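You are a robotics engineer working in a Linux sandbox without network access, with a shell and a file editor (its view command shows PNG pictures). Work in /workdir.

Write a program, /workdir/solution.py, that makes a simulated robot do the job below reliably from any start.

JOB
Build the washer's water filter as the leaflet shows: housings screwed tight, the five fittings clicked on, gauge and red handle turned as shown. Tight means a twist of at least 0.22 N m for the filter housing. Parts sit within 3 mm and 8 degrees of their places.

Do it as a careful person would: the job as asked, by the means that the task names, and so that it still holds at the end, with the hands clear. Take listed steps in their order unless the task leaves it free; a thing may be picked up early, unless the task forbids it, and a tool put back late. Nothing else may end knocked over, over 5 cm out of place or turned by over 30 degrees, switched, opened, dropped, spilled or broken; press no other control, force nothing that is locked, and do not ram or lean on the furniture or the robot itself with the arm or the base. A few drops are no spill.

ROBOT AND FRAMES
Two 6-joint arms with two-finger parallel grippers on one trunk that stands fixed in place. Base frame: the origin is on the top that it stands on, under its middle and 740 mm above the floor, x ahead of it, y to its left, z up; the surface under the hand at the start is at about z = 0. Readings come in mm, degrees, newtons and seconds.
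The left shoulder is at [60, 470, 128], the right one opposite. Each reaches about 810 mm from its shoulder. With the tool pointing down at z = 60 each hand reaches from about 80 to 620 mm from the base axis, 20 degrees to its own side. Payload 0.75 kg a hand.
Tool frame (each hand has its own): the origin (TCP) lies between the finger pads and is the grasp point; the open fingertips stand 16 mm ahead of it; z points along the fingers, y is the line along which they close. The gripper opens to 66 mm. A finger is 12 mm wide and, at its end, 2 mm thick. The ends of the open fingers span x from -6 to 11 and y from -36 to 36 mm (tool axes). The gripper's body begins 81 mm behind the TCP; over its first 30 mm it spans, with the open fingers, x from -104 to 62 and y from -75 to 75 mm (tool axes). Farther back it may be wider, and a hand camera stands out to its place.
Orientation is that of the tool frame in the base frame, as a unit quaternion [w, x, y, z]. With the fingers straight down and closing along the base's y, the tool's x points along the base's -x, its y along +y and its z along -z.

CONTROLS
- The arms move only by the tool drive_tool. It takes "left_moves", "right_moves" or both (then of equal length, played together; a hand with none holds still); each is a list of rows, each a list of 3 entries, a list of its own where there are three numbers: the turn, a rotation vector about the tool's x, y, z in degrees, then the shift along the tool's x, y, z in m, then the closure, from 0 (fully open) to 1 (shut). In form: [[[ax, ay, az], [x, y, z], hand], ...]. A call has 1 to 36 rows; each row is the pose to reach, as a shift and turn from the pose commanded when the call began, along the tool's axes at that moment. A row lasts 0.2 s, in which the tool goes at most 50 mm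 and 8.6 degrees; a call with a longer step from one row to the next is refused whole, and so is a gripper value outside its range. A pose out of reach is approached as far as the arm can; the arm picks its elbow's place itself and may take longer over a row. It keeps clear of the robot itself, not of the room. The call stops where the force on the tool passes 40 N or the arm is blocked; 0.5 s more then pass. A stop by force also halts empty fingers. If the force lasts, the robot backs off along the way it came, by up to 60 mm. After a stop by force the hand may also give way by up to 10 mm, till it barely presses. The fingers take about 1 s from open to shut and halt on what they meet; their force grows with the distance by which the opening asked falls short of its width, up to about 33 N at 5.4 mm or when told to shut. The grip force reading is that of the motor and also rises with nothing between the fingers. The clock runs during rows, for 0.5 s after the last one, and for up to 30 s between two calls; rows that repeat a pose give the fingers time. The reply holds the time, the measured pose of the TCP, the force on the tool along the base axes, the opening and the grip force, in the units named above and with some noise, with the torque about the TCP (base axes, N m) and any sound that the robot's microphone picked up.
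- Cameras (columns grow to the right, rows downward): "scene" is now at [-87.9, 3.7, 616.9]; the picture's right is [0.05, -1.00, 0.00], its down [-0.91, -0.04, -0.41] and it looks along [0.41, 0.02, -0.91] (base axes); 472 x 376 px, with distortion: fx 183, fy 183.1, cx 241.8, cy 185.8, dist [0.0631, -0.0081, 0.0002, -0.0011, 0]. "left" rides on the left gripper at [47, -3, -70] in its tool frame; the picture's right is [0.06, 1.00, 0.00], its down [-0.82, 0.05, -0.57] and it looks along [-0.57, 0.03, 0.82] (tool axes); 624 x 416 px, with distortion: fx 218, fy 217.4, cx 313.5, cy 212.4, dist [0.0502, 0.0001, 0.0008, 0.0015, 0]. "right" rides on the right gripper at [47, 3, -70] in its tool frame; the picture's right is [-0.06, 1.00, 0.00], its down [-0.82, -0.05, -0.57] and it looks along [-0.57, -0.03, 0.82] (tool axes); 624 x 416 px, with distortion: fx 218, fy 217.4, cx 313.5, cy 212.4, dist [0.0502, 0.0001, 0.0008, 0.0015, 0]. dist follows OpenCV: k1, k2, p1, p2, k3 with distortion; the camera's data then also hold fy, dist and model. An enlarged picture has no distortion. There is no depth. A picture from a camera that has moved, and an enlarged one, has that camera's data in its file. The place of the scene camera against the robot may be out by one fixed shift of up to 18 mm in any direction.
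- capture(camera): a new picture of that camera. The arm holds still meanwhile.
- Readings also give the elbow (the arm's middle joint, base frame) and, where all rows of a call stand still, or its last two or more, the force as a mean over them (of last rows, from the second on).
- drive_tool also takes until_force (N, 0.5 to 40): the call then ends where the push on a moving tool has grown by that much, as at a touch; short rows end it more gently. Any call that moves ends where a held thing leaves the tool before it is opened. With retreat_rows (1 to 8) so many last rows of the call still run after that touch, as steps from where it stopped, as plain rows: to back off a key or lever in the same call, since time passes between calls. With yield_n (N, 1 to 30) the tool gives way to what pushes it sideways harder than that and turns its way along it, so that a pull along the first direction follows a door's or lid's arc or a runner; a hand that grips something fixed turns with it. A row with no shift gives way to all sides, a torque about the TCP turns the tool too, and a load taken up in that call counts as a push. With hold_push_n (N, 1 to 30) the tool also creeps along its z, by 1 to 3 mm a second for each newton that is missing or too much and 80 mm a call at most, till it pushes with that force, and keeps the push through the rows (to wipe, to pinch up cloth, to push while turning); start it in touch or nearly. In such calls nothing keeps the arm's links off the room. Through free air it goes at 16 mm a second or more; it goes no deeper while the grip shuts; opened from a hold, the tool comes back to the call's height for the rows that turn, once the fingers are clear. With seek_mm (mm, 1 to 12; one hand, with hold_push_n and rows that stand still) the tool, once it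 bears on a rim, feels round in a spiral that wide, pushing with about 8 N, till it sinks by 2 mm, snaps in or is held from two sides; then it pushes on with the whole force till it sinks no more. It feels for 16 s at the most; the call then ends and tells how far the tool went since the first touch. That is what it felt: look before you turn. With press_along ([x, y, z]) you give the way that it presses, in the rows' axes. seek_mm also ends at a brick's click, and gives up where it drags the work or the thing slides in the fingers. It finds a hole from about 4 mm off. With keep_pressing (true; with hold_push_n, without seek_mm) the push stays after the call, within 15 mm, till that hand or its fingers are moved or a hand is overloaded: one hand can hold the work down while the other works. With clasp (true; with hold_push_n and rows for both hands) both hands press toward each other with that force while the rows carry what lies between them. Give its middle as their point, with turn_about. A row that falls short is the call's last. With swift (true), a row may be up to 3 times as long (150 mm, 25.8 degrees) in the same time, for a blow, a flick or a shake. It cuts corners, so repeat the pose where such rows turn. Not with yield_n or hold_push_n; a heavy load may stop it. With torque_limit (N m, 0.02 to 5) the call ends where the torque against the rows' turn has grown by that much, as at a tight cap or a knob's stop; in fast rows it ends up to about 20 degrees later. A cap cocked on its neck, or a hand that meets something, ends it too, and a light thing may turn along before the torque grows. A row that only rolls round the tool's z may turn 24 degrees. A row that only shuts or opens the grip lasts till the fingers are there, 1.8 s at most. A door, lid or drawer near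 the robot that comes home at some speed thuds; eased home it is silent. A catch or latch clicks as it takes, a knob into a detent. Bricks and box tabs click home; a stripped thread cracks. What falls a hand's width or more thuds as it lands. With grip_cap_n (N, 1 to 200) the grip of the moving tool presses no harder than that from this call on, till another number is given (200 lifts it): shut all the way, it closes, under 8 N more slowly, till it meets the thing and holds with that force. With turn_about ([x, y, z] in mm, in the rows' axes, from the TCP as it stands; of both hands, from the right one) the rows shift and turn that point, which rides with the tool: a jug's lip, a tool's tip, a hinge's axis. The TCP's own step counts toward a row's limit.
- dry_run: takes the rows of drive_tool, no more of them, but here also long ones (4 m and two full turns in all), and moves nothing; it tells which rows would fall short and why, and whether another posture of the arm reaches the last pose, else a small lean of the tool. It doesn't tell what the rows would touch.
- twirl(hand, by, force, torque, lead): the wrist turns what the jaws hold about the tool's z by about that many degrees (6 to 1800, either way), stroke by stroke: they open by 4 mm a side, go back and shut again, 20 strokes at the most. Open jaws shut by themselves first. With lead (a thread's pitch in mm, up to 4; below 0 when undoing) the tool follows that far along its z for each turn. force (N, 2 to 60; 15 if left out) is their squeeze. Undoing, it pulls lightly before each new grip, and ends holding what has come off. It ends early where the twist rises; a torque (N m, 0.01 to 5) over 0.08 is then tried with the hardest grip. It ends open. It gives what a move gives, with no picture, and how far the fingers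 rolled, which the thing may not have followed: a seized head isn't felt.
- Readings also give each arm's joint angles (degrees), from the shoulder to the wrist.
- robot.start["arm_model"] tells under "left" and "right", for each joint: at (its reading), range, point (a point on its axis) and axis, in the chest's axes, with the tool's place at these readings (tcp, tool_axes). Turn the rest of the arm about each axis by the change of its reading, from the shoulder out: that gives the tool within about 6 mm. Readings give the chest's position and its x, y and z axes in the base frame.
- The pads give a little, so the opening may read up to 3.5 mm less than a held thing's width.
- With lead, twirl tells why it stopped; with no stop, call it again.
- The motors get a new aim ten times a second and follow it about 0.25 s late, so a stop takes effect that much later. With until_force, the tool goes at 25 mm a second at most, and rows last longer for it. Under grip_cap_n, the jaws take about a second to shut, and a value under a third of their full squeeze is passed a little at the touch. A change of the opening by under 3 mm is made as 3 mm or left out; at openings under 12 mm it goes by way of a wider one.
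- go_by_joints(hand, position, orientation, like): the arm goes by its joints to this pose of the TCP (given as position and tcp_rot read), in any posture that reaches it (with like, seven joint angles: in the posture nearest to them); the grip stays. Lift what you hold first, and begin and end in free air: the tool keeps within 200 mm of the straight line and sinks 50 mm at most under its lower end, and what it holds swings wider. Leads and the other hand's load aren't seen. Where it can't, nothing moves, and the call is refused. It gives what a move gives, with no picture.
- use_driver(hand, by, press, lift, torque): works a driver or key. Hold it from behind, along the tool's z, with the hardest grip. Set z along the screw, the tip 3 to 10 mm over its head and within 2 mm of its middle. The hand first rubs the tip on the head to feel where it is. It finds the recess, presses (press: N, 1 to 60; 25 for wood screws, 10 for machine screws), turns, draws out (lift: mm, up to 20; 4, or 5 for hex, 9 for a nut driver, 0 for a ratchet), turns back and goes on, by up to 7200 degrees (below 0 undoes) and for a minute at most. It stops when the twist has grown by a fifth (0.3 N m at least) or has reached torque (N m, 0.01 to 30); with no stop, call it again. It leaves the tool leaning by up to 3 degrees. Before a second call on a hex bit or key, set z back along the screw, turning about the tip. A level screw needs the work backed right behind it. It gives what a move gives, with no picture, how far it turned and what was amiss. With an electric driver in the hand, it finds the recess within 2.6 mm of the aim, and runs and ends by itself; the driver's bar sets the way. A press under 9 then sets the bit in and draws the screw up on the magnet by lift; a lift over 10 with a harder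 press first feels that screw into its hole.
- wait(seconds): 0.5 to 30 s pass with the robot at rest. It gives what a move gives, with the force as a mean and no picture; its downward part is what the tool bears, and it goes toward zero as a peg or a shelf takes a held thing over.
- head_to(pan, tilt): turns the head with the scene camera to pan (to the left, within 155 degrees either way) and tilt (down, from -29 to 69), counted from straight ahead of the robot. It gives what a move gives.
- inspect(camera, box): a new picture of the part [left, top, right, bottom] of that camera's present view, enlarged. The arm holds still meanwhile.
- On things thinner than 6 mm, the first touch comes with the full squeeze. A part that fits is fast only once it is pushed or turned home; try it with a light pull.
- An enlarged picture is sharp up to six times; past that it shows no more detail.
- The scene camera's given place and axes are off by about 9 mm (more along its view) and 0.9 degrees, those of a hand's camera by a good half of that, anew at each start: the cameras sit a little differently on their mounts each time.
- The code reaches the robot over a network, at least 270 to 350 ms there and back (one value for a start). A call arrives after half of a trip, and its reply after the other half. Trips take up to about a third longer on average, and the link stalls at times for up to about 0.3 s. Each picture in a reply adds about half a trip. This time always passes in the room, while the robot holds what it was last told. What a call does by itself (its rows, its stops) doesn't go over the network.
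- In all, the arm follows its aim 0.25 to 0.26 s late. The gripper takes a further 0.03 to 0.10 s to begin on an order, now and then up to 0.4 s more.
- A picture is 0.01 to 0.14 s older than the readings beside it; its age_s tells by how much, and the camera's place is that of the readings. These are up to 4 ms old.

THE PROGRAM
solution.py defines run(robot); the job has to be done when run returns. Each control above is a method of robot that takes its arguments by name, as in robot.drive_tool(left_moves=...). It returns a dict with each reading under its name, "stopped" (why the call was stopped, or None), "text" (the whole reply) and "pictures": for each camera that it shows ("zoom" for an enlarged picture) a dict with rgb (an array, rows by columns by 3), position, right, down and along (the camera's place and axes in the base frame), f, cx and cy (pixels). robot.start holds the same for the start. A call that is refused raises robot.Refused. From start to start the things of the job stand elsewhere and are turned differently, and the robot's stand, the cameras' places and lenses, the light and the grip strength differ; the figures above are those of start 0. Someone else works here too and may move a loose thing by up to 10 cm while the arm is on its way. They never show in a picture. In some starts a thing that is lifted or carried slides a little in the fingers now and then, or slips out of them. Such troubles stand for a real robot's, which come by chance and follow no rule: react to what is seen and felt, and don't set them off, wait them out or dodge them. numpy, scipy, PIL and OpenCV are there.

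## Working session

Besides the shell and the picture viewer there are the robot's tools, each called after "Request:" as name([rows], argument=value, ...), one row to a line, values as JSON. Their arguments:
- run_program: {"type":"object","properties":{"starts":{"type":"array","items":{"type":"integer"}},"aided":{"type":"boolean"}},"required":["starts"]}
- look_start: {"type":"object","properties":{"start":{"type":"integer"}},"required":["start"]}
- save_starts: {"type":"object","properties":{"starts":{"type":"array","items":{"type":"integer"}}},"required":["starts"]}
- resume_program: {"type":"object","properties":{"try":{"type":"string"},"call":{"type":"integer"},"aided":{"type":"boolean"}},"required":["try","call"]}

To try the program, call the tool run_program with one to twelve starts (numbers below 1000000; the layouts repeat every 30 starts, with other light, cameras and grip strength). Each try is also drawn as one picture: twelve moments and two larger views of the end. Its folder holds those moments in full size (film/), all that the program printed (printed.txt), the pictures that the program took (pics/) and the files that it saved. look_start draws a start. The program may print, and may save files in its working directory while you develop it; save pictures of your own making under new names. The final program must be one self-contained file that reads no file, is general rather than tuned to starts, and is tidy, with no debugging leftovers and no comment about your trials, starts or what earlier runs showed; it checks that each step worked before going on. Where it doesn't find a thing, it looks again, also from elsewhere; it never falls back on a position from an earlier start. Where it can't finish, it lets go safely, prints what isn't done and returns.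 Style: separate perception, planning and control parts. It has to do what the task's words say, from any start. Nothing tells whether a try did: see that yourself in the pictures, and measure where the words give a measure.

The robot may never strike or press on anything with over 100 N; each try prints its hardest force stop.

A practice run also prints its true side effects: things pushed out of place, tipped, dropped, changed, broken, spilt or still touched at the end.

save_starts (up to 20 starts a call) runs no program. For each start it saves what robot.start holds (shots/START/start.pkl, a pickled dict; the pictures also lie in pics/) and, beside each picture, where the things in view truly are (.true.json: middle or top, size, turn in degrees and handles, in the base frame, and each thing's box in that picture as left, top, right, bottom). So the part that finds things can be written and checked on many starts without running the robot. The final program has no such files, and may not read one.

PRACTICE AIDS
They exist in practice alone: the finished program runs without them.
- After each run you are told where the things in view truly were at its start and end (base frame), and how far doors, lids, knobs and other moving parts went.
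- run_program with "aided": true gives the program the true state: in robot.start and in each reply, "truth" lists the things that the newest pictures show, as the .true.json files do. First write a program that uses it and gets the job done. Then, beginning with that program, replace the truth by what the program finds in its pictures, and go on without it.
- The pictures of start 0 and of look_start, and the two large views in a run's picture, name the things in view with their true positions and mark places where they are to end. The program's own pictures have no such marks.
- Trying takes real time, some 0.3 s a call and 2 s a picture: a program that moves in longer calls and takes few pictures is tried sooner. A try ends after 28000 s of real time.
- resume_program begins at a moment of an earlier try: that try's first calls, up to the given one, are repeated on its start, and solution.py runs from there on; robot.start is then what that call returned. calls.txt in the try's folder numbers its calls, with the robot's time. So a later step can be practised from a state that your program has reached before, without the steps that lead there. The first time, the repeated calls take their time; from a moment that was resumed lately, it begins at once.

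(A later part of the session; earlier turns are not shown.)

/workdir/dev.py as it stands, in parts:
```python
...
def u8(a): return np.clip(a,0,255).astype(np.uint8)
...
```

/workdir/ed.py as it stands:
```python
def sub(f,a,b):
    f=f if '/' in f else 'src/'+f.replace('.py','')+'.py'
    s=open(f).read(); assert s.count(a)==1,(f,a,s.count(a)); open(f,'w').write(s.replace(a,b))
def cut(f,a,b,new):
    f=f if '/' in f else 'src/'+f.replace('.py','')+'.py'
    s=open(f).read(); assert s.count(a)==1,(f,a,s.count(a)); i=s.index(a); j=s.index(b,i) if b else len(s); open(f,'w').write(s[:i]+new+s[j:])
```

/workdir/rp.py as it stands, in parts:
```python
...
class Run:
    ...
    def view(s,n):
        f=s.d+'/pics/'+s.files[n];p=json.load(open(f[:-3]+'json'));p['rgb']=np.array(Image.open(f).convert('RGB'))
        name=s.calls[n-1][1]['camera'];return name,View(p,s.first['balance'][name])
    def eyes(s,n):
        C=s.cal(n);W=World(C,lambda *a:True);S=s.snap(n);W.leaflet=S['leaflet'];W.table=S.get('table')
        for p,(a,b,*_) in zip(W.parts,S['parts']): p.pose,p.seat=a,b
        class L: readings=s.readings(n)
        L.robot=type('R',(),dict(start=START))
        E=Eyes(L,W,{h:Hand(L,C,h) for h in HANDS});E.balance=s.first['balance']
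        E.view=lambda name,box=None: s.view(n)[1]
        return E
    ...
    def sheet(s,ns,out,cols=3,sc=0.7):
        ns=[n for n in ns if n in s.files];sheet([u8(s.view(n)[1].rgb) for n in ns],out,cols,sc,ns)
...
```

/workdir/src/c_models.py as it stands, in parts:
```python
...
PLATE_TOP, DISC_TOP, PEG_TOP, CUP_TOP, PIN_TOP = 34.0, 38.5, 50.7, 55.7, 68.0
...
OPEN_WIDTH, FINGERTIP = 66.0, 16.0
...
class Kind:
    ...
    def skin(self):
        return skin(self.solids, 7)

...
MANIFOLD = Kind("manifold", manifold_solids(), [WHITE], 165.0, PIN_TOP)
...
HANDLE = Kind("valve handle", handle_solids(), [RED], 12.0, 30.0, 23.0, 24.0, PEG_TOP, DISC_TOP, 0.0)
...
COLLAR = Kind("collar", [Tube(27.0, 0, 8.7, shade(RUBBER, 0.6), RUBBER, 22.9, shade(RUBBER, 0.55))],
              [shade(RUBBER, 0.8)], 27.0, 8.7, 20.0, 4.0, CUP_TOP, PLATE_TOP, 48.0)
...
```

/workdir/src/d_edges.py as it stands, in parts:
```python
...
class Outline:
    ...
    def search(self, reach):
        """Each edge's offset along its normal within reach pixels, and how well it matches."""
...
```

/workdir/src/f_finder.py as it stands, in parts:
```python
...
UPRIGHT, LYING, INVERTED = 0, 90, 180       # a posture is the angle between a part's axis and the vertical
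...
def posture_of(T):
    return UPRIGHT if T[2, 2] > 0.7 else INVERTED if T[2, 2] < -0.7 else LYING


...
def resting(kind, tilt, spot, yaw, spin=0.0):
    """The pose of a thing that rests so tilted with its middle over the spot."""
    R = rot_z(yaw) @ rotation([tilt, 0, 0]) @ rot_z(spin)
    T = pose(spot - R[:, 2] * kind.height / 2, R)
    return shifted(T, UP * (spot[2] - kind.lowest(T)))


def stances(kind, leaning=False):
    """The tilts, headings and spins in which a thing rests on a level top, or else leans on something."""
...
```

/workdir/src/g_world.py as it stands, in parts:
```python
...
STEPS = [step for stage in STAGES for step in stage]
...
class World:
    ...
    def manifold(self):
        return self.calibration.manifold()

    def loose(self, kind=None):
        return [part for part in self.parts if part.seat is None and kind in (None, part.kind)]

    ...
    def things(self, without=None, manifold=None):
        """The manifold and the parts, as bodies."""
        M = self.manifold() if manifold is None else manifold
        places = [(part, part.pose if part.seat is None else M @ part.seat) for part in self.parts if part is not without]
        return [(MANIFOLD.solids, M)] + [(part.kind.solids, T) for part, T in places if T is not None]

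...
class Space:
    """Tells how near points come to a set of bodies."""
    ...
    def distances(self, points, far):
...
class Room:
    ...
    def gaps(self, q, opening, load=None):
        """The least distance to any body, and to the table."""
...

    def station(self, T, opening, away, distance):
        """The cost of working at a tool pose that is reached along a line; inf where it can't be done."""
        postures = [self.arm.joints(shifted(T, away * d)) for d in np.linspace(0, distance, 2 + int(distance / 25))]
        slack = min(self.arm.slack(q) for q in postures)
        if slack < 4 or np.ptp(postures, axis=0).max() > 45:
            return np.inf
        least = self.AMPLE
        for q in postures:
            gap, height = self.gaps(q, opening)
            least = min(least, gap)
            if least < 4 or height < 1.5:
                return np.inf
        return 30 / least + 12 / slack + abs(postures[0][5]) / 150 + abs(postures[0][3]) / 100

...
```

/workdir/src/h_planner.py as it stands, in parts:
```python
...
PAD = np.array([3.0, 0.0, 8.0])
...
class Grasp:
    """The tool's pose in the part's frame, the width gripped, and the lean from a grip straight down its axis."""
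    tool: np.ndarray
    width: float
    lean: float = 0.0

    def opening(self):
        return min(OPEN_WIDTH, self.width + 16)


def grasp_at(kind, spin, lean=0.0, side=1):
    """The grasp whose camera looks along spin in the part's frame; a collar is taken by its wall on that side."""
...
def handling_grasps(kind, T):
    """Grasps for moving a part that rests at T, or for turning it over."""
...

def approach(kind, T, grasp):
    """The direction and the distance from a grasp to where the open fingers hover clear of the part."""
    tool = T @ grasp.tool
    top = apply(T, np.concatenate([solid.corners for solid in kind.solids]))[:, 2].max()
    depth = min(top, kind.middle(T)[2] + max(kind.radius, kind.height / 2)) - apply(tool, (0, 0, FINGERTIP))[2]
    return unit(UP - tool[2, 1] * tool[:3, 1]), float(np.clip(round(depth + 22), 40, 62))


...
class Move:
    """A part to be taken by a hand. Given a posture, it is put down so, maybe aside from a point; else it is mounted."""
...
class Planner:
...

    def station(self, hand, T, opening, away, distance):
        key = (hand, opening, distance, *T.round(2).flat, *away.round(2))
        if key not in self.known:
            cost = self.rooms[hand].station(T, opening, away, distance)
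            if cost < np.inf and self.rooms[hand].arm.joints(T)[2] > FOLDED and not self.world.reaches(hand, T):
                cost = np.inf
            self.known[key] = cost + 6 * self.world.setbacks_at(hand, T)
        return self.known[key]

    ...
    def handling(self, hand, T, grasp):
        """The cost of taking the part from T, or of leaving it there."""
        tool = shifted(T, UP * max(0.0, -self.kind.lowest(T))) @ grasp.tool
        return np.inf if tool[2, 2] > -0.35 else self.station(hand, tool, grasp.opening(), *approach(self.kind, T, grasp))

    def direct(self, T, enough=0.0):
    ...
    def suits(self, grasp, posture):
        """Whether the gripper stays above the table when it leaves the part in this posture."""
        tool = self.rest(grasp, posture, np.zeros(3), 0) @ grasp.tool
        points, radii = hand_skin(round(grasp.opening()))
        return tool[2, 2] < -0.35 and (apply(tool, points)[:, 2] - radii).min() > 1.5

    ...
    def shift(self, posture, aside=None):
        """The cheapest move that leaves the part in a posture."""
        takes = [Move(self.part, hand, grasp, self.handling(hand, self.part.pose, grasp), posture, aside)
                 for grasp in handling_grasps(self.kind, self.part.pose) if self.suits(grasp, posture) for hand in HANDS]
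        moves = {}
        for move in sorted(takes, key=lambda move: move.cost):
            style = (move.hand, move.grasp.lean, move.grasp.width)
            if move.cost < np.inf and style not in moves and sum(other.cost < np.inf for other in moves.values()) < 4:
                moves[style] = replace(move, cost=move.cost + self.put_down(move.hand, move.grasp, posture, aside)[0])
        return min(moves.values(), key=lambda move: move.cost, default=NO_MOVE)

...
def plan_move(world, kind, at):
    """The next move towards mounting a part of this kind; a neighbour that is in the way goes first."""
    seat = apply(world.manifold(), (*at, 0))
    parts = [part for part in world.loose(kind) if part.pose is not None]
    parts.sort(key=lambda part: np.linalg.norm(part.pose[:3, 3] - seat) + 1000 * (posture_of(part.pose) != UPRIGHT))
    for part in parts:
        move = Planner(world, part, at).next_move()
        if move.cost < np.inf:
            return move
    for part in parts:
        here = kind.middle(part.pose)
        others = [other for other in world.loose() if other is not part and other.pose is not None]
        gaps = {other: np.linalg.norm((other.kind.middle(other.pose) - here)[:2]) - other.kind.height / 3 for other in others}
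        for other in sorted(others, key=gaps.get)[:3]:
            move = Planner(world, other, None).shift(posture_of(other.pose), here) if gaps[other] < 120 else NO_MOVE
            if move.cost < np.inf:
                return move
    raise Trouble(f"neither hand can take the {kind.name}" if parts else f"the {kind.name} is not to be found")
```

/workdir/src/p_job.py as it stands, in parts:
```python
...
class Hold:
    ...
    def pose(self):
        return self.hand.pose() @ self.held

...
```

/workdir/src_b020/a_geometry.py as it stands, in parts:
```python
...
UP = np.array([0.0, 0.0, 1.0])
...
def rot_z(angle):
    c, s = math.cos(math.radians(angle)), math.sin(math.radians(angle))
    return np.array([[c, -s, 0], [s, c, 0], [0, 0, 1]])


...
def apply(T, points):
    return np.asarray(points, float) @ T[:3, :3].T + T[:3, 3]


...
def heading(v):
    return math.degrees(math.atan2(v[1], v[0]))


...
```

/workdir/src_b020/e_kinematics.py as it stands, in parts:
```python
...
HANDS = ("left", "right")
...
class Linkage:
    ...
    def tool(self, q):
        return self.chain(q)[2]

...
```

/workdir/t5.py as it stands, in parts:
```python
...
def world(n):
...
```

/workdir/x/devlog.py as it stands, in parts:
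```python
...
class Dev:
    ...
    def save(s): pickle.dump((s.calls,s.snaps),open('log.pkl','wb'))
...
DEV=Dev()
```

Request:
run_program(starts=[0,3,11,14], aided=true)

```text
start 0: the program ran to its end; ended at 14 s after 9 calls; force stops 0; side effects: none; picture: runs/022_start0/film.png
truly, at the start (base frame, mm): filter manifold middle [209.0, 7.0, 34.0], turned -107.0 degrees; sealing collar middle [389.0, 377.0, 5.0], turned -160.0 degrees; sediment cartridge middle [129.0, -248.0, 46.0], turned 86.0 degrees; sealing collar middle [281.0, 355.0, 5.0], turned -132.0 degrees; carbon cartridge middle [432.0, 68.0, 46.0], turned -35.0 degrees; sealing collar middle [370.0, 223.0, 5.0], turned 127.0 degrees; resin cartridge middle [380.0, -140.0, 46.0], turned 62.0 degrees; filter housing middle [489.0, 262.0, 27.0], turned 9.0 degrees; filter housing middle [80.0, 280.0, 27.0], turned -42.0 degrees; filter housing middle [439.0, 482.0, 27.0], turned -87.0 degrees; inlet coupling middle [360.0, -81.0, 13.0], turned -8.0 degrees; outlet coupling middle [257.0, -341.0, 13.0], turned -41.0 degrees; valve handle middle [295.0, -249.0, 12.0], turned -137.0 degrees; bleed cap middle [456.0, -222.0, 10.0], turned -34.0 degrees; pressure gauge middle [389.0, -276.0, 17.0], turned 112.0 degrees; filter leaflet middle [623.0, -65.0, 133.0], turned -89.0 degrees
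truly, at the end (base frame, mm): filter manifold middle [209.0, 7.0, 34.0], turned -107.0 degrees; sealing collar middle [389.0, 377.0, 5.0], turned -160.0 degrees; sediment cartridge middle [129.0, -248.0, 46.0], turned 86.0 degrees; sealing collar middle [281.0, 355.0, 5.0], turned -132.0 degrees; carbon cartridge middle [432.0, 68.0, 46.0], turned -35.0 degrees; sealing collar middle [370.0, 223.0, 5.0], turned 127.0 degrees; resin cartridge middle [380.0, -140.0, 46.0], turned 62.0 degrees; filter housing middle [489.0, 262.0, 27.0], turned 9.0 degrees; filter housing middle [80.0, 280.0, 27.0], turned -42.0 degrees; filter housing middle [439.0, 482.0, 27.0], turned -87.0 degrees; inlet coupling middle [360.0, -81.0, 13.0], turned -8.0 degrees; outlet coupling middle [257.0, -341.0, 13.0], turned -41.0 degrees; valve handle middle [295.0, -249.0, 12.0], turned -137.0 degrees; bleed cap middle [456.0, -222.0, 10.0], turned -34.0 degrees; pressure gauge middle [389.0, -276.0, 17.0], turned 112.0 degrees
{'name': 'filter leaflet', 'centre': [623.0, -65.0, 133.0], 'size': [420.0, 193.0, 265.0], 'yaw': -89.0, 'tilt': 0, 'foot_top_z': [0.0, 265.0]}

start 3: the program ran to its end; ended at 15 s after 9 calls; force stops 0; side effects: none; picture: runs/022_start3/film.png
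truly, at the start (base frame, mm): filter manifold middle [229.0, 99.0, 34.0], turned -91.0 degrees; sealing collar middle [212.0, 513.0, 5.0], turned -55.0 degrees; sediment cartridge middle [94.0, -36.0, 46.0], turned -151.0 degrees; sealing collar middle [263.0, 321.0, 5.0], turned -63.0 degrees; carbon cartridge middle [365.0, -63.0, 46.0], turned 22.0 degrees; sealing collar middle [403.0, 155.0, 5.0], turned -138.0 degrees; resin cartridge middle [412.0, -306.0, 46.0], turned -33.0 degrees; filter housing middle [410.0, 308.0, 27.0], turned 101.0 degrees; filter housing middle [354.0, 431.0, 27.0], turned -146.0 degrees; filter housing middle [162.0, 337.0, 27.0], turned 7.0 degrees; inlet coupling middle [390.0, 57.0, 13.0], turned -38.0 degrees; outlet coupling middle [-5.0, -281.0, 13.0], turned 101.0 degrees; valve handle middle [302.0, -138.0, 12.0], turned 148.0 degrees; bleed cap middle [174.0, -152.0, 10.0], turned 160.0 degrees; pressure gauge middle [255.0, -315.0, 17.0], turned 161.0 degrees; filter leaflet middle [625.0, 23.0, 133.0], turned -77.0 degrees
truly, at the end (base frame, mm): filter manifold middle [229.0, 99.0, 34.0], turned -91.0 degrees; sealing collar middle [212.0, 513.0, 5.0], turned -55.0 degrees; sediment cartridge middle [94.0, -36.0, 46.0], turned -151.0 degrees; sealing collar middle [263.0, 321.0, 5.0], turned -63.0 degrees; carbon cartridge middle [365.0, -63.0, 46.0], turned 22.0 degrees; sealing collar middle [403.0, 155.0, 5.0], turned -138.0 degrees; resin cartridge middle [412.0, -306.0, 46.0], turned -33.0 degrees; filter housing middle [410.0, 308.0, 27.0], turned 101.0 degrees; filter housing middle [354.0, 431.0, 27.0], turned -146.0 degrees; filter housing middle [162.0, 337.0, 27.0], turned 7.0 degrees; inlet coupling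 middle [390.0, 57.0, 13.0], turned -38.0 degrees; valve handle middle [302.0, -138.0, 12.0], turned 148.0 degrees; bleed cap middle [174.0, -152.0, 10.0], turned 160.0 degrees; pressure gauge middle [255.0, -315.0, 17.0], turned 161.0 degrees
{'name': 'filter leaflet', 'centre': [625.0, 23.0, 133.0], 'size': [420.0, 193.0, 265.0], 'yaw': -77.0, 'tilt': 0, 'foot_top_z': [0.0, 265.0]}

start 11: the program ran to its end; ended at 14 s after 8 calls; force stops 0; side effects: none; picture: runs/022_start11/film.png
truly, at the start (base frame, mm): filter manifold middle [260.0, 1.0, 34.0], turned -94.0 degrees; sealing collar middle [351.0, 433.0, 5.0], turned -34.0 degrees; sediment cartridge middle [117.0, -294.0, 46.0], turned 24.0 degrees; sealing collar middle [277.0, 256.0, 5.0], turned -6.0 degrees; carbon cartridge middle [212.0, -463.0, 46.0], turned 13.0 degrees; sealing collar middle [402.0, 217.0, 5.0], turned -103.0 degrees; resin cartridge middle [444.0, -242.0, 46.0], turned 120.0 degrees; filter housing middle [101.0, 211.0, 27.0], turned 88.0 degrees; filter housing middle [439.0, 322.0, 27.0], turned -15.0 degrees; filter housing middle [452.0, -9.0, 27.0], turned -44.0 degrees; inlet coupling middle [118.0, -102.0, 13.0], turned -116.0 degrees; outlet coupling middle [130.0, -205.0, 13.0], turned 35.0 degrees; valve handle middle [400.0, -104.0, 12.0], turned -54.0 degrees; bleed cap middle [404.0, -334.0, 10.0], turned -166.0 degrees; pressure gauge middle [323.0, -340.0, 17.0], turned -82.0 degrees; filter leaflet middle [624.0, 98.0, 133.0], turned -90.0 degrees
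truly, at the end (base frame, mm): filter manifold middle [260.0, 1.0, 34.0], turned -94.0 degrees; sealing collar middle [351.0, 433.0, 5.0], turned -34.0 degrees; sediment cartridge middle [117.0, -294.0, 46.0], turned 24.0 degrees; sealing collar middle [277.0, 256.0, 5.0], turned -6.0 degrees; carbon cartridge middle [212.0, -463.0, 46.0], turned 13.0 degrees; sealing collar middle [402.0, 217.0, 5.0], turned -103.0 degrees; resin cartridge middle [444.0, -242.0, 46.0], turned 120.0 degrees; filter housing middle [101.0, 211.0, 27.0], turned 88.0 degrees; filter housing middle [439.0, 322.0, 27.0], turned -15.0 degrees; filter housing middle [452.0, -9.0, 27.0], turned -44.0 degrees; inlet coupling middle [118.0, -102.0, 13.0], turned -116.0 degrees; outlet coupling middle [130.0, -205.0, 13.0], turned 35.0 degrees; valve handle middle [400.0, -104.0, 12.0], turned -54.0 degrees; bleed cap middle [404.0, -334.0, 10.0], turned -166.0 degrees; pressure gauge middle [323.0, -340.0, 17.0], turned -82.0 degrees
{'name': 'filter leaflet', 'centre': [624.0, 98.0, 133.0], 'size': [420.0, 193.0, 265.0], 'yaw': -90.0, 'tilt': 0, 'foot_top_z': [0.0, 265.0]}

start 14: the program ran to its end; ended at 14 s after 8 calls; force stops 0; side effects: none; picture: runs/022_start14/film.png
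truly, at the start (base frame, mm): filter manifold middle [318.0, -29.0, 34.0], turned -100.0 degrees; sealing collar middle [197.0, 242.0, 5.0], turned -93.0 degrees; sediment cartridge middle [312.0, -303.0, 46.0], turned 47.0 degrees; sealing collar middle [416.0, 217.0, 5.0], turned -136.0 degrees; carbon cartridge middle [226.0, -388.0, 46.0], turned -115.0 degrees; sealing collar middle [276.0, 254.0, 5.0], turned -92.0 degrees; resin cartridge middle [118.0, -174.0, 46.0], turned -73.0 degrees; filter housing middle [495.0, 426.0, 27.0], turned -37.0 degrees; filter housing middle [514.0, 303.0, 27.0], turned 5.0 degrees; filter housing middle [273.0, 365.0, 27.0], turned 158.0 degrees; inlet coupling middle [190.0, -296.0, 13.0], turned 33.0 degrees; outlet coupling middle [539.0, -261.0, 13.0], turned -106.0 degrees; valve handle middle [471.0, -230.0, 12.0], turned 124.0 degrees; bleed cap middle [447.0, -338.0, 10.0], turned -161.0 degrees; pressure gauge middle [109.0, -10.0, 17.0], turned -67.0 degrees; filter leaflet middle [680.0, 38.0, 133.0], turned -83.0 degrees
truly, at the end (base frame, mm): filter manifold middle [318.0, -29.0, 34.0], turned -100.0 degrees; sealing collar middle [197.0, 242.0, 5.0], turned -93.0 degrees; sediment cartridge middle [312.0, -303.0, 46.0], turned 47.0 degrees; sealing collar middle [416.0, 217.0, 5.0], turned -136.0 degrees; carbon cartridge middle [226.0, -388.0, 46.0], turned -115.0 degrees; sealing collar middle [276.0, 254.0, 5.0], turned -92.0 degrees; resin cartridge middle [118.0, -174.0, 46.0], turned -73.0 degrees; filter housing middle [495.0, 426.0, 27.0], turned -37.0 degrees; filter housing middle [514.0, 303.0, 27.0], turned 5.0 degrees; filter housing middle [273.0, 365.0, 27.0], turned 158.0 degrees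; inlet coupling middle [190.0, -296.0, 13.0], turned 33.0 degrees; outlet coupling middle [539.0, -261.0, 13.0], turned -106.0 degrees; valve handle middle [471.0, -230.0, 12.0], turned 124.0 degrees; bleed cap middle [447.0, -338.0, 10.0], turned -161.0 degrees; pressure gauge middle [109.0, -10.0, 17.0], turned -67.0 degrees
{'name': 'filter leaflet', 'centre': [680.0, 38.0, 133.0], 'size': [420.0, 193.0, 265.0], 'yaw': -83.0, 'tilt': 0, 'foot_top_z': [0.0, 265.0]}
```

```bash
cd /workdir; python3 - <<'E'
from PIL import Image
import glob
ims=[]
for s in (0,3,11,14):
    fs=sorted(glob.glob(f'runs/022_start{s}/pics/*zoom.png'));ims.append([Image.open(f) for f in fs])
print([[i.size for i in r] for r in ims])
W=Image.new('RGB',(1600,1120))
for k,r in enumerate(ims):
    a=r[0].resize((800,int(800*r[0].height/r[0].width)),Image.LANCZOS);W.paste(a,(800*(k%2),560*(k//2)))
W.save('v/a.png')
W=Image.new('RGB',(1600,560))
for k,r in enumerate(ims[:2]):
    a=r[1].resize((800,int(800*r[1].height/r[1].width)),Image.LANCZOS);W.paste(a,(800*(k%2),0))
W.save('v/b.png')
E
```

```text
[[(472, 376), (472, 376)], [(472, 376), (472, 376)], [(472, 376), (472, 376)], [(472, 376), (472, 376)]]
```

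View /workdir/v/a.png

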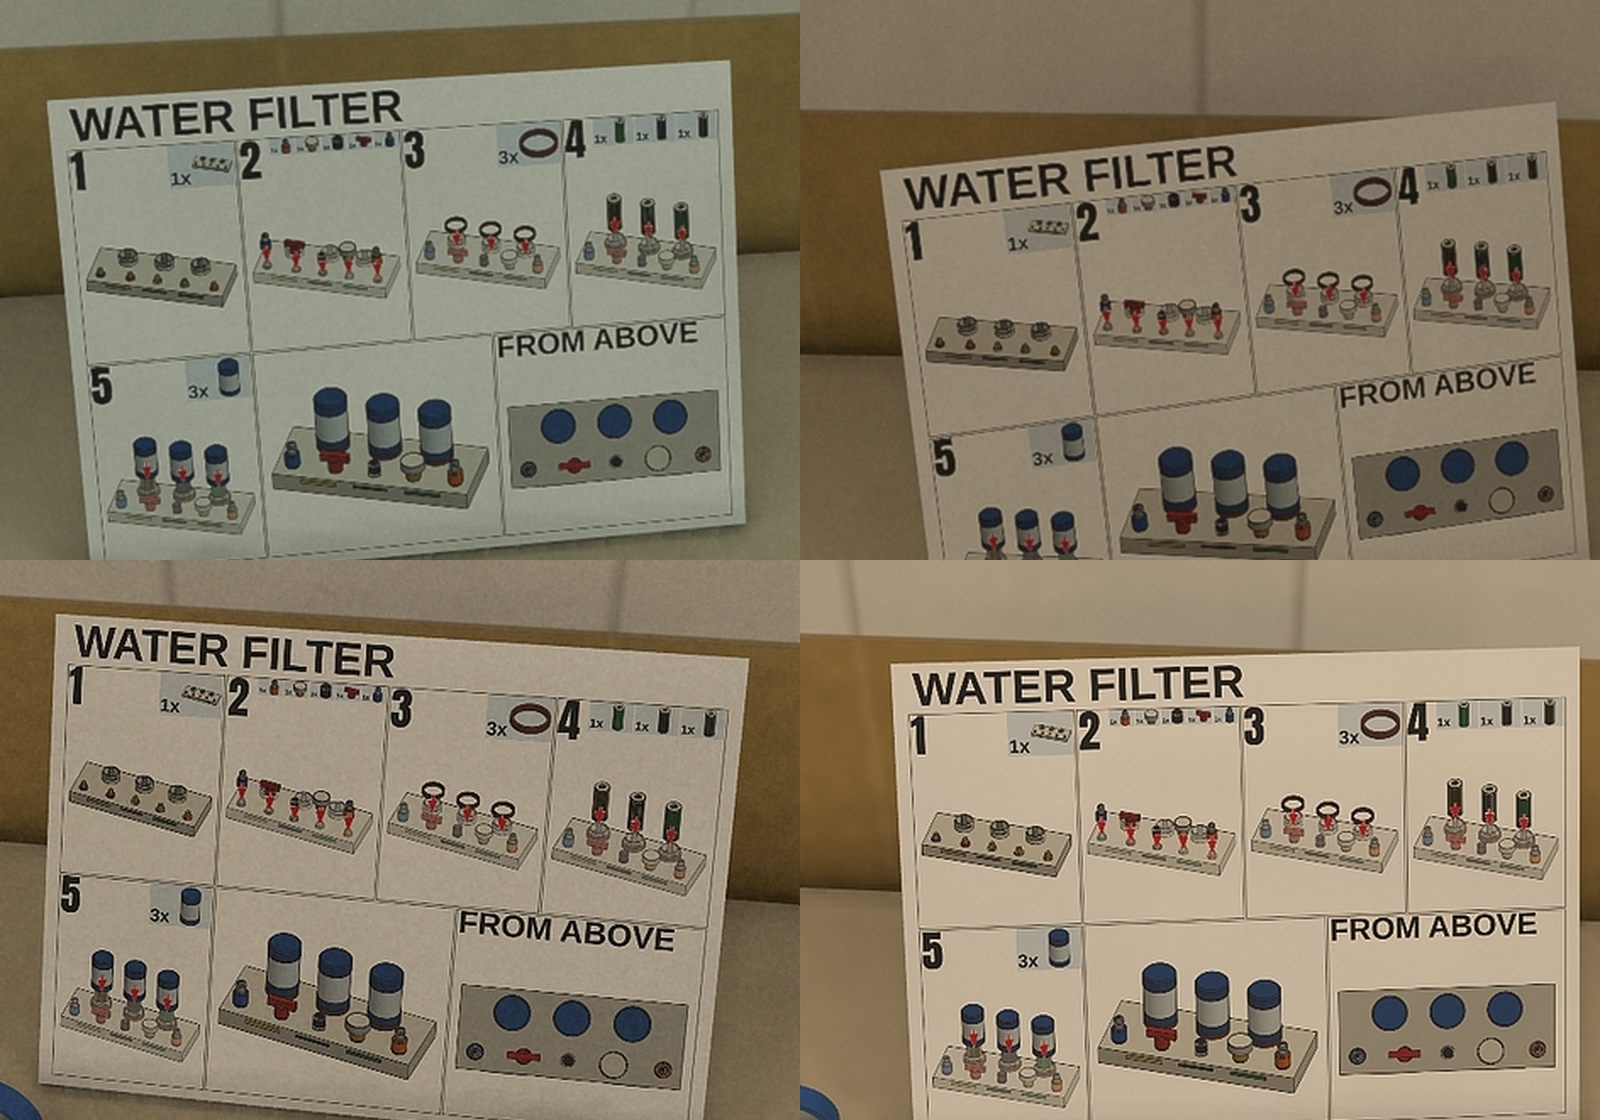

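View /workdir/v/b.png

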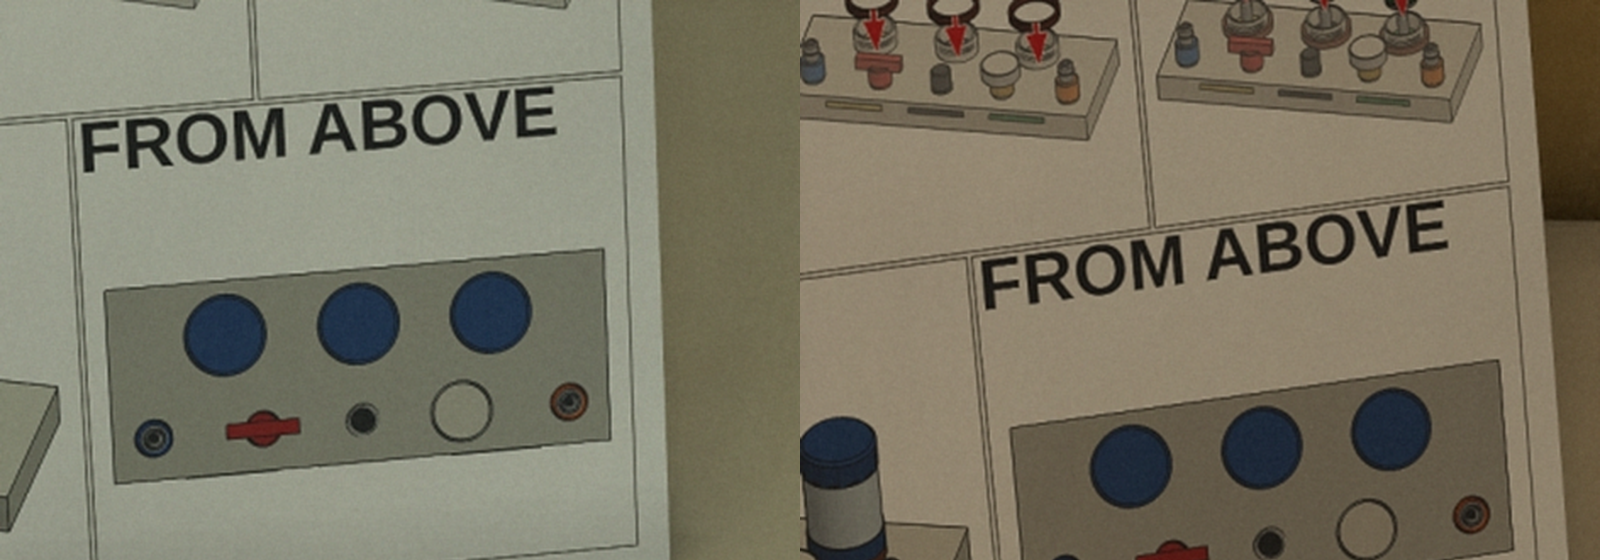

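```bash
cd /workdir; python3 - <<'E'
from rp import *
ims=[];lab=[]
for r in ('021_start14','021_start16','021_start6','021_start19'):
    R=Run(r);cur=None;ns=[]
    for l in open(R.d+'/log.txt'):
        m=re.search(r'== (.*?) \(',l)
        if m: cur=m.group(1)
        if cur=='valve handle' and (' part [' in l or ' seated ' in l): ns.append(int(l.split()[0]))
    for n in (ns[0],ns[1],ns[-2],ns[-1]):
        im=u8(R.view(n)[1].rgb)[90:290,212:412];ims.append(cv2.resize(im,None,fx=1.9,fy=1.9,interpolation=cv2.INTER_CUBIC));lab.append(n)
sheet(ims[:12],'v/a.png',4,1.0,lab[:12])
E
```

```text
(no output)
```

View /workdir/v/a.png

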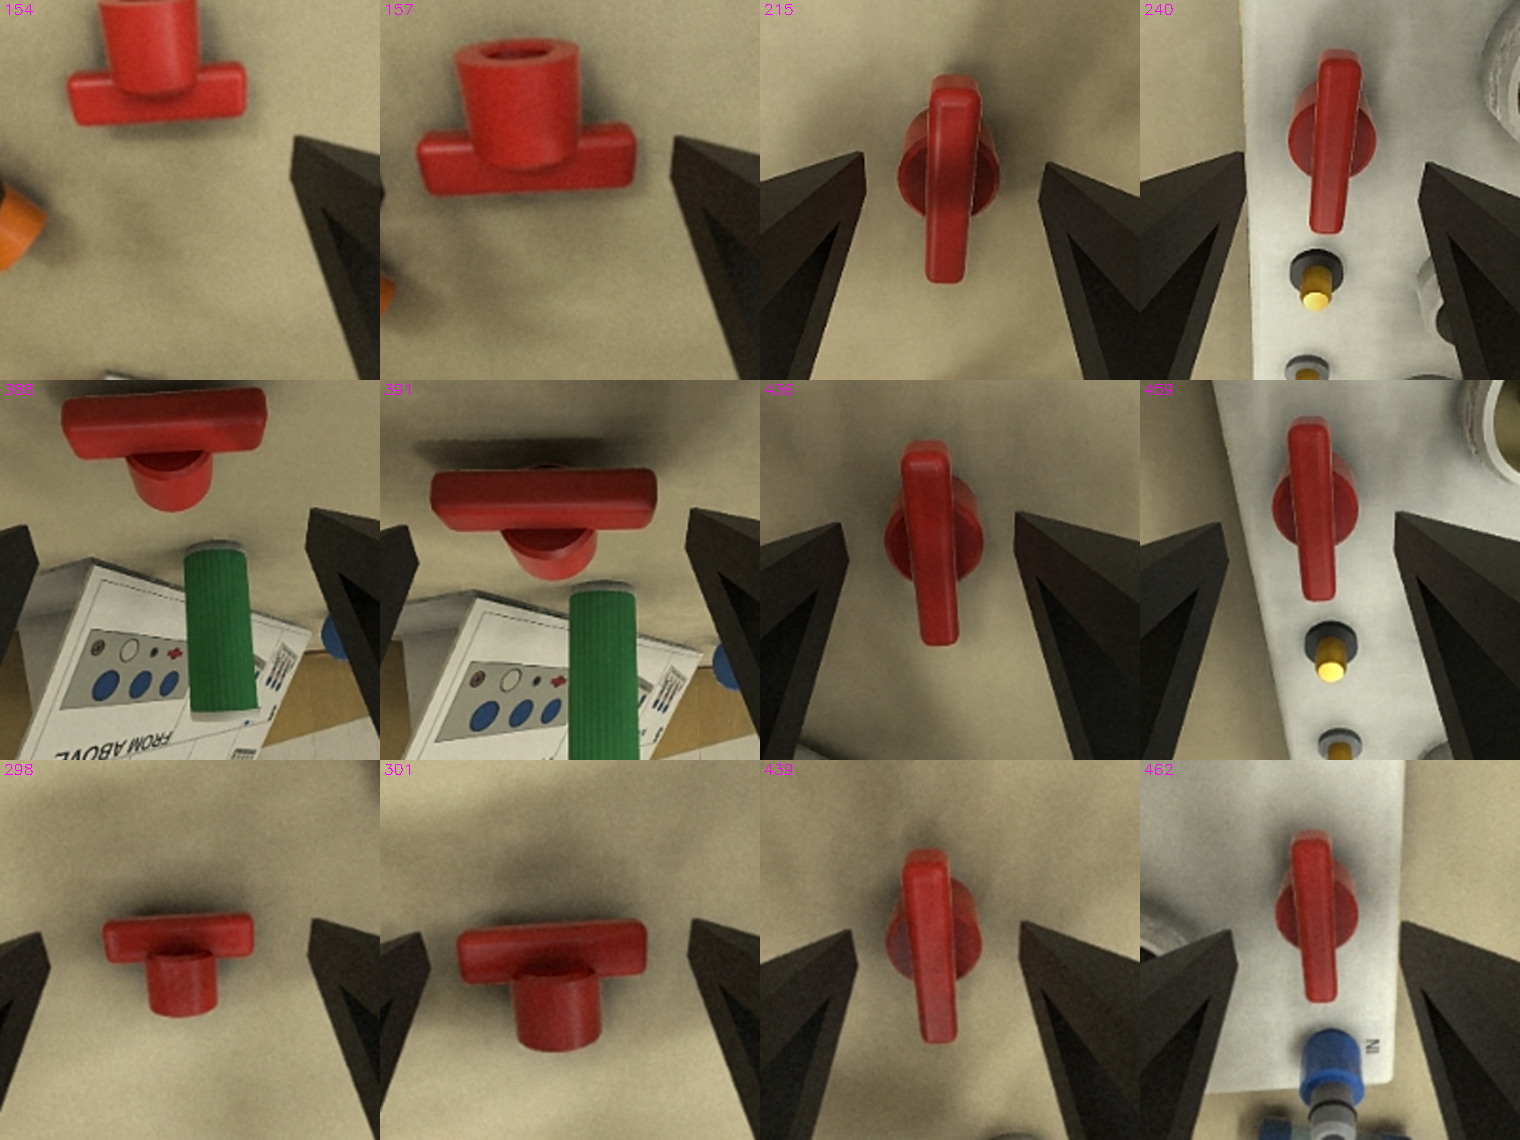

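```bash
cd /workdir; for r in 021_start14 021_start7; do grep -B9 -A3 -E "Tz 0\.(4[3-9]|[5-9])" runs/$r/log.txt | grep -E "turned|seated|^--" | sed -E 's/off \[[^]]*\]//; s/ w .*//' | cut -c1-130 | head -24; done; cat x/rig.py | head -40
```

```text
 890     turned 1088.0 lag -0.1  F [8.0, -12.5, 14.9] Tz 0.07
 891     turned 1090.0 lag -0.1  F [7.0, -11.2, 14.7] Tz 0.11
 892     turned 1092.0 lag 0.0  F [7.4, -12.6, 14.9] Tz 0.09
 893     turned 1094.0 lag 0.2  F [7.5, -11.7, 14.3] Tz 0.1
 894     turned 1096.0 lag 0.2  F [1.2, -3.5, 10.4] Tz 0.1
 895     turned 1098.0 lag 0.5  F [1.9, -2.9, 10.4] Tz 0.12
 896     turned 1100.0 lag 0.9  F [2.1, -5.1, 11.8] Tz 0.22
 897     turned 1101.0 lag 0.9  F [0.5, -3.9, 12.3] Tz 0.38
 898     turned 1102.0 lag 1.3  F [1.3, -4.0, 10.4] Tz 0.38
 899     turned 1103.0 lag 1.7  F [1.7, -4.4, 10.6] Tz 0.5
 903     seated 0.71 137 [-0.04 -0.48  0.96 -0.42  0.01 -0.  ] 0.69 TRUE xy [-0.  -0.9] z [43.0, 136.0] yaw 11 tilt 0 mani [318.0,
--
1022     turned 1072.0 lag 0.2  F [2.2, 2.4, 15.1] Tz 0.08
1023     turned 1074.0 lag 0.5  F [2.0, 2.6, 15.5] Tz 0.09
1024     turned 1076.0 lag 0.5  F [3.5, 2.1, 14.9] Tz 0.04
1025     turned 1078.0 lag 0.5  F [-4.1, -8.2, 9.9] Tz 0.08
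1026     turned 1080.0 lag 0.4  F [-3.9, -7.3, 10.0] Tz 0.12
1027     turned 1082.0 lag 0.6  F [2.2, 2.8, 14.9] Tz 0.15
1028     turned 1084.0 lag 0.6  F [2.2, 1.6, 14.4] Tz 0.21
1029     turned 1085.0 lag 0.9  F [-3.0, -8.1, 10.8] Tz 0.25
1030     turned 1086.0 lag 1.3  F [3.9, 1.9, 15.2] Tz 0.36
1031     turned 1087.0 lag 1.8  F [2.9, 2.7, 15.0] Tz 0.46
1035     seated 0.67 132 [ 0.06  0.85  1.01  0.53  0.46 -0.  ] 0.63 TRUE xy [-0.9  0.3] z [43.0, 136.0] yaw -47 tilt 0 mani [318.0
--
1025     turned 1088.0 lag 0.2  F [0.9, -1.5, 14.2] Tz 0.07
1026     turned 1090.0 lag 0.5  F [0.4, -1.7, 13.6] Tz 0.07
1027     turned 1092.0 lag 0.2  F [-0.1, -2.5, 14.1] Tz 0.11
1028     turned 1094.0 lag 0.4  F [1.2, -3.2, 12.4] Tz 0.09
1029     turned 1096.0 lag 0.5  F [1.3, -1.9, 14.1] Tz 0.09
1030     turned 1098.0 lag 0.3  F [-1.9, 3.8, 11.4] Tz 0.15
1031     turned 1100.0 lag 0.8  F [0.9, -1.9, 12.9] Tz 0.14
1032     turned 1102.0 lag 1.2  F [0.4, -2.8, 14.0] Tz 0.33
1033     turned 1103.0 lag 1.6  F [0.0, -2.6, 14.0] Tz 0.39
1034     turned 1104.0 lag 2.0  F [1.1, -2.6, 14.1] Tz 0.5
1038     seated 0.61 113 [ 0.35  0.46  1.07 -0.21 -0.04  0.  ] 0.61 TRUE xy [0. 0.] z [43.0, 136.0] yaw -9 tilt 0 mani [275.0, -25
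--
1202     turned 1072.0 lag -0.0  F [0.1, 1.8, 13.3] Tz 0.09
1203     turned 1074.0 lag -0.2  F [-1.3, -0.1, 10.3] Tz 0.08
1204     turned 1076.0 lag -0.1  F [-0.7, 0.2, 10.8] Tz 0.06
1205     turned 1078.0 lag 0.3  F [-0.4, 1.2, 12.8] Tz 0.03
1206     turned 1080.0 lag 0.3  F [0.9, 2.2, 12.8] Tz 0.12
1207     turned 1082.0 lag 0.2  F [1.2, 2.4, 13.4] Tz 0.1
1208     turned 1084.0 lag 0.5  F [-5.8, -4.8, 8.4] Tz 0.14
1209     turned 1086.0 lag 0.6  F [-4.8, -8.2, 6.8] Tz 0.19
1210     turned 1088.0 lag 1.0  F [-4.1, -7.3, 8.4] Tz 0.37
1211     turned 1089.0 lag 1.2  F [-4.8, -8.0, 7.2] Tz 0.46
1215     seated 0.63 121 [ 0.55  0.25  0.51 -0.03 -0.11  0.  ] 0.59 TRUE xy [0. 0.] z [43.0, 136.0] yaw -86 tilt 0 mani [275.0, -2
--
class Rig:
    def __init__(s,robot,start=None):
        s.link=Link(robot);s.C=Calibration(start or robot.start);s.link.readings=start or robot.start;s.H={h:Hand(s.link,s.C,h) for h in HANDS};s.log=[];s.out=open('log.txt','w')
        call=s.link.call
        def logged(c,**k):
            r=call(c,**k);s.log.append((c,k,{a:b for a,b in r.items() if a not in('pictures','truth')},{h:s.H[h].command.copy() for h in HANDS},s.C.state.copy(),s.C.covariance.astype(np.float32)))
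            if r.get('stopped'): s.p('   STOP',c,r['stopped'])
            return r
        s.link.call=logged;s.st=start or robot.start;s.truth=list(robot.start.get('truth',[]))
    def p(s,*a): print(*a,file=s.out,flush=True)
    def save(s): pickle.dump(s.log,open('log.pkl','wb'))
    def view(s,c,box=None):
        r=s.link.call('capture',camera=c) if box is None else s.link.call('inspect',camera=c,box=[float(b) for b in box])
        s.truth=r.get('truth');return View(list(r['pictures'].values())[0])
    def fingers(s,h): return (finger_solids(s.H[h].reading('width')),inverse(s.C.mount(h)))
    def go(s,h,T,speed=35):
        H=s.H[h];q0=H.command;T0=H.pose();g=s.C.read_joints(h,T);n=6;q=[]
        for k in range(1,n):
            R=H.arm.tool(H.joints()+(g-H.joints())*k/n)[:3,:3]
            qq=s.C.read_joints(h,pose(T0[:3,3]+(T[:3,3]-T0[:3,3])*k/n,R));q.append(qq-joint_sag(qq))
        far=np.linalg.norm(T0[:3,3]-T[:3,3])>60
        return H.send(H.divide((q if far else [])+[H.aim(g,g-(q[-1]+joint_sag(q[-1]) if far else H.joints()))],speed))
    def settle(s,h,T,n=5,tol=0.5,tag=None):
        H=s.H[h];E=[]
        for i in range(n):
            e=H.pose()[:3,3]-T[:3,3];E.append(e.round(1).tolist())
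            if np.hypot(*e[:2])<tol and abs(e[2])<2*tol: break
            H.step_to(T,learn=0.6)
        if tag: s.p(tag,E,H.pose()[:3,3]-T[:3,3])
    def mani(s,h,others=(),reach=8):
        C=s.C;v=s.view(h);pr=C.manifold_in(h,v.stated);G,cov=C.expect(pr);noise=carried(C.WOBBLE,G)
        f=fit_body(v,MANIFOLD,G,4*(cov+noise),[s.fingers(h)]+list(others),reach=reach)
        s.p('mani',h,round(f.score,2),f.edges,difference(f.pose,G))
        if f.score>0.55: C.update(pr,f,noise)
        return v,f
    def calibrate(s):
        C=s.C;t=s.truth[0];C.place_manifold(pose(np.r_[t['centre'][:2],0],rot_z(t['yaw'])),(1,1,0.5))
        for h in HANDS:
            v=View(s.st['pictures'][h]);G,cov=C.expect(C.tool_in(h))
            f=max((fit_body(v,finger_solids(66),nudged(G,[0,0,z,0,0,0]),cov,reach=30) for z in(-6,0,6)),key=lambda f:f.score)
```

```bash
cd /workdir; cat > tight.py <<'E'
from rp import *
DEV.note=lambda *a:None
rng=np.random.default_rng(1)
R=Run('021_start14');n0=min(k for k in R.files if k>45)
def trial(i):
    kind,at=STEPS[i]
    W=R.eyes(n0).world;M=W.manifold()
    for p,(k,a) in list(zip(W.parts,STEPS))[:i]: p.pose,p.seat=None,pose((*a,k.home))
    part=W.parts[i];sp=Space(W.things(without=part)[1:]+[(MANIFOLD.solids[1:],M)])
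    st=stances(kind)
    while True:
        tilt,yaw,spin=st[rng.integers(len(st))];xy=np.clip(np.array(at)+rng.normal(0,35,2),(-155,-55),(155,55))
        T=resting(kind,tilt,apply(M,(*xy,PLATE_TOP)),rng.uniform(0,360),spin)
        pts=apply(T,kind.skin)
        if sp.distances(pts[pts[:,2]>PLATE_TOP+1.5],10).min()>0 and Space([(kind.solids,T)]).distances(apply(M,skin(MANIFOLD.solids[1:],5)),5).min()>-0.5: break
    part.pose=T;W.parts=[p for p in W.parts if p is part or p.kind is not kind or p.seat is not None]
    try: m=plan_move(W,kind,at);return m.part is part
    except Trouble: return False
for i in (0,1,2,3,4,6):
    t=time.time();r=[trial(i) for _ in range(int(sys.argv[1]))];print(STEPS[i][0].name,sum(r),len(r),round(time.time()-t),flush=True)
E
timeout 550 python3 tight.py 14
```

```text
inlet coupling 11 14 3
valve handle 6 14 1
bleed cap 6 14 6
pressure gauge 14 14 7
outlet coupling 6 14 5
collar 14 14 5
```

```bash
cd /workdir; cp -r src src_b021; python3 - <<'E'
from ed import *
sub('h_planner','''    """The tool's pose in the part's frame, the width gripped, and the lean from a grip straight down its axis."""
    tool: np.ndarray
    width: float
    lean: float = 0.0

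    def opening(self):
        return min(OPEN_WIDTH, self.width + 16)
''','''    """The tool's pose in the part's frame, the width gripped, and the lean from a grip straight down its axis.
    A snug grasp, for tight places, opens the fingers less and keeps less room round them."""
    tool: np.ndarray
    width: float
    lean: float = 0.0
    snug: bool = False

    def opening(self):
        return min(OPEN_WIDTH, self.width + (7 if self.snug else 16))
''')
sub('h_planner','''def approach(kind, T, grasp):''','''def snug_grasps(kind, T):
    """Grasps for getting a part out of a tight place: also by its two ends, and by the fingertips alone."""
    grasps = handling_grasps(kind, T)
    if posture_of(T) == LYING and kind.height < 55:
        for roll, side in itertools.product((0,) if kind is HANDLE else (0, 20, -20), (1, -1)):
            down = rot_z(heading(T[2, :2]) + roll) @ [-1, 0, 0]
            R = np.column_stack([np.cross(side * UP, down), side * UP, down])
            grasps.append(Grasp(pose(UP * kind.height / 2 - R @ PAD, R), kind.height, 90))
    backs = (0,) if kind is COLLAR else (0, 4)
    return [replace(grasp, tool=grasp.tool @ pose(-back * UP), snug=True) for grasp in grasps for back in backs]


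def approach(kind, T, grasp):''')
sub('h_planner','''    def station(self, hand, T, opening, away, distance):
        key = (hand, opening, distance, *T.round(2).flat, *away.round(2))
        if key not in self.known:
            cost = self.rooms[hand].station(T, opening, away, distance)
''','''    def station(self, hand, T, opening, away, distance, margin=4.0):
        key = (hand, opening, distance, margin, *T.round(2).flat, *away.round(2))
        if key not in self.known:
            cost = self.rooms[hand].station(T, opening, away, distance, margin)
''')
sub('h_planner','''        return np.inf if tool[2, 2] > -0.35 else self.station(hand, tool, grasp.opening(), *approach(self.kind, T, grasp))
''','''        if tool[2, 2] > -0.35:
            return np.inf
        margin, penalty = (1.0, 10.0) if grasp.snug else (4.0, 0.0)
        return penalty + self.station(hand, tool, grasp.opening(), *approach(self.kind, T, grasp), margin)
''')
sub('h_planner','''        takes = [Move(self.part, hand, grasp, self.handling(hand, self.part.pose, grasp), posture, aside)
                 for grasp in handling_grasps(self.kind, self.part.pose) if self.suits(grasp, posture) for hand in HANDS]
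''','''        T = self.part.pose
        grasps = handling_grasps(self.kind, T) + ([] if aside is None else snug_grasps(self.kind, T))
        takes = [Move(self.part, hand, grasp, self.handling(hand, T, grasp), posture, aside)
                 for grasp in grasps if self.suits(grasp, posture) for hand in HANDS]
''')
sub('h_planner','''    """The next move towards mounting a part of this kind; a neighbour that is in the way goes first."""''',
'''    """The next move towards mounting a part of this kind. If there is none, it or a neighbour goes to a roomier place."""''')
sub('h_planner','''        others = [other for other in world.loose() if other is not part and other.pose is not None]
''','''        others = [other for other in world.loose() if other.pose is not None]
''')
sub('h_planner','''sorted(others, key=gaps.get)[:3]''','''sorted(others, key=gaps.get)[:4]''')
sub('g_world','''    def station(self, T, opening, away, distance):''','''    def station(self, T, opening, away, distance, margin):''')
sub('g_world','''if least < 4 or height < 1.5''','''if least < margin or height < 1.5''')
E
timeout 550 python3 tight.py 24
```

```text
inlet coupling 24 24 7
valve handle 23 24 6
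bleed cap 23 24 21
pressure gauge 24 24 10
outlet coupling 23 24 10
collar 24 24 9
```

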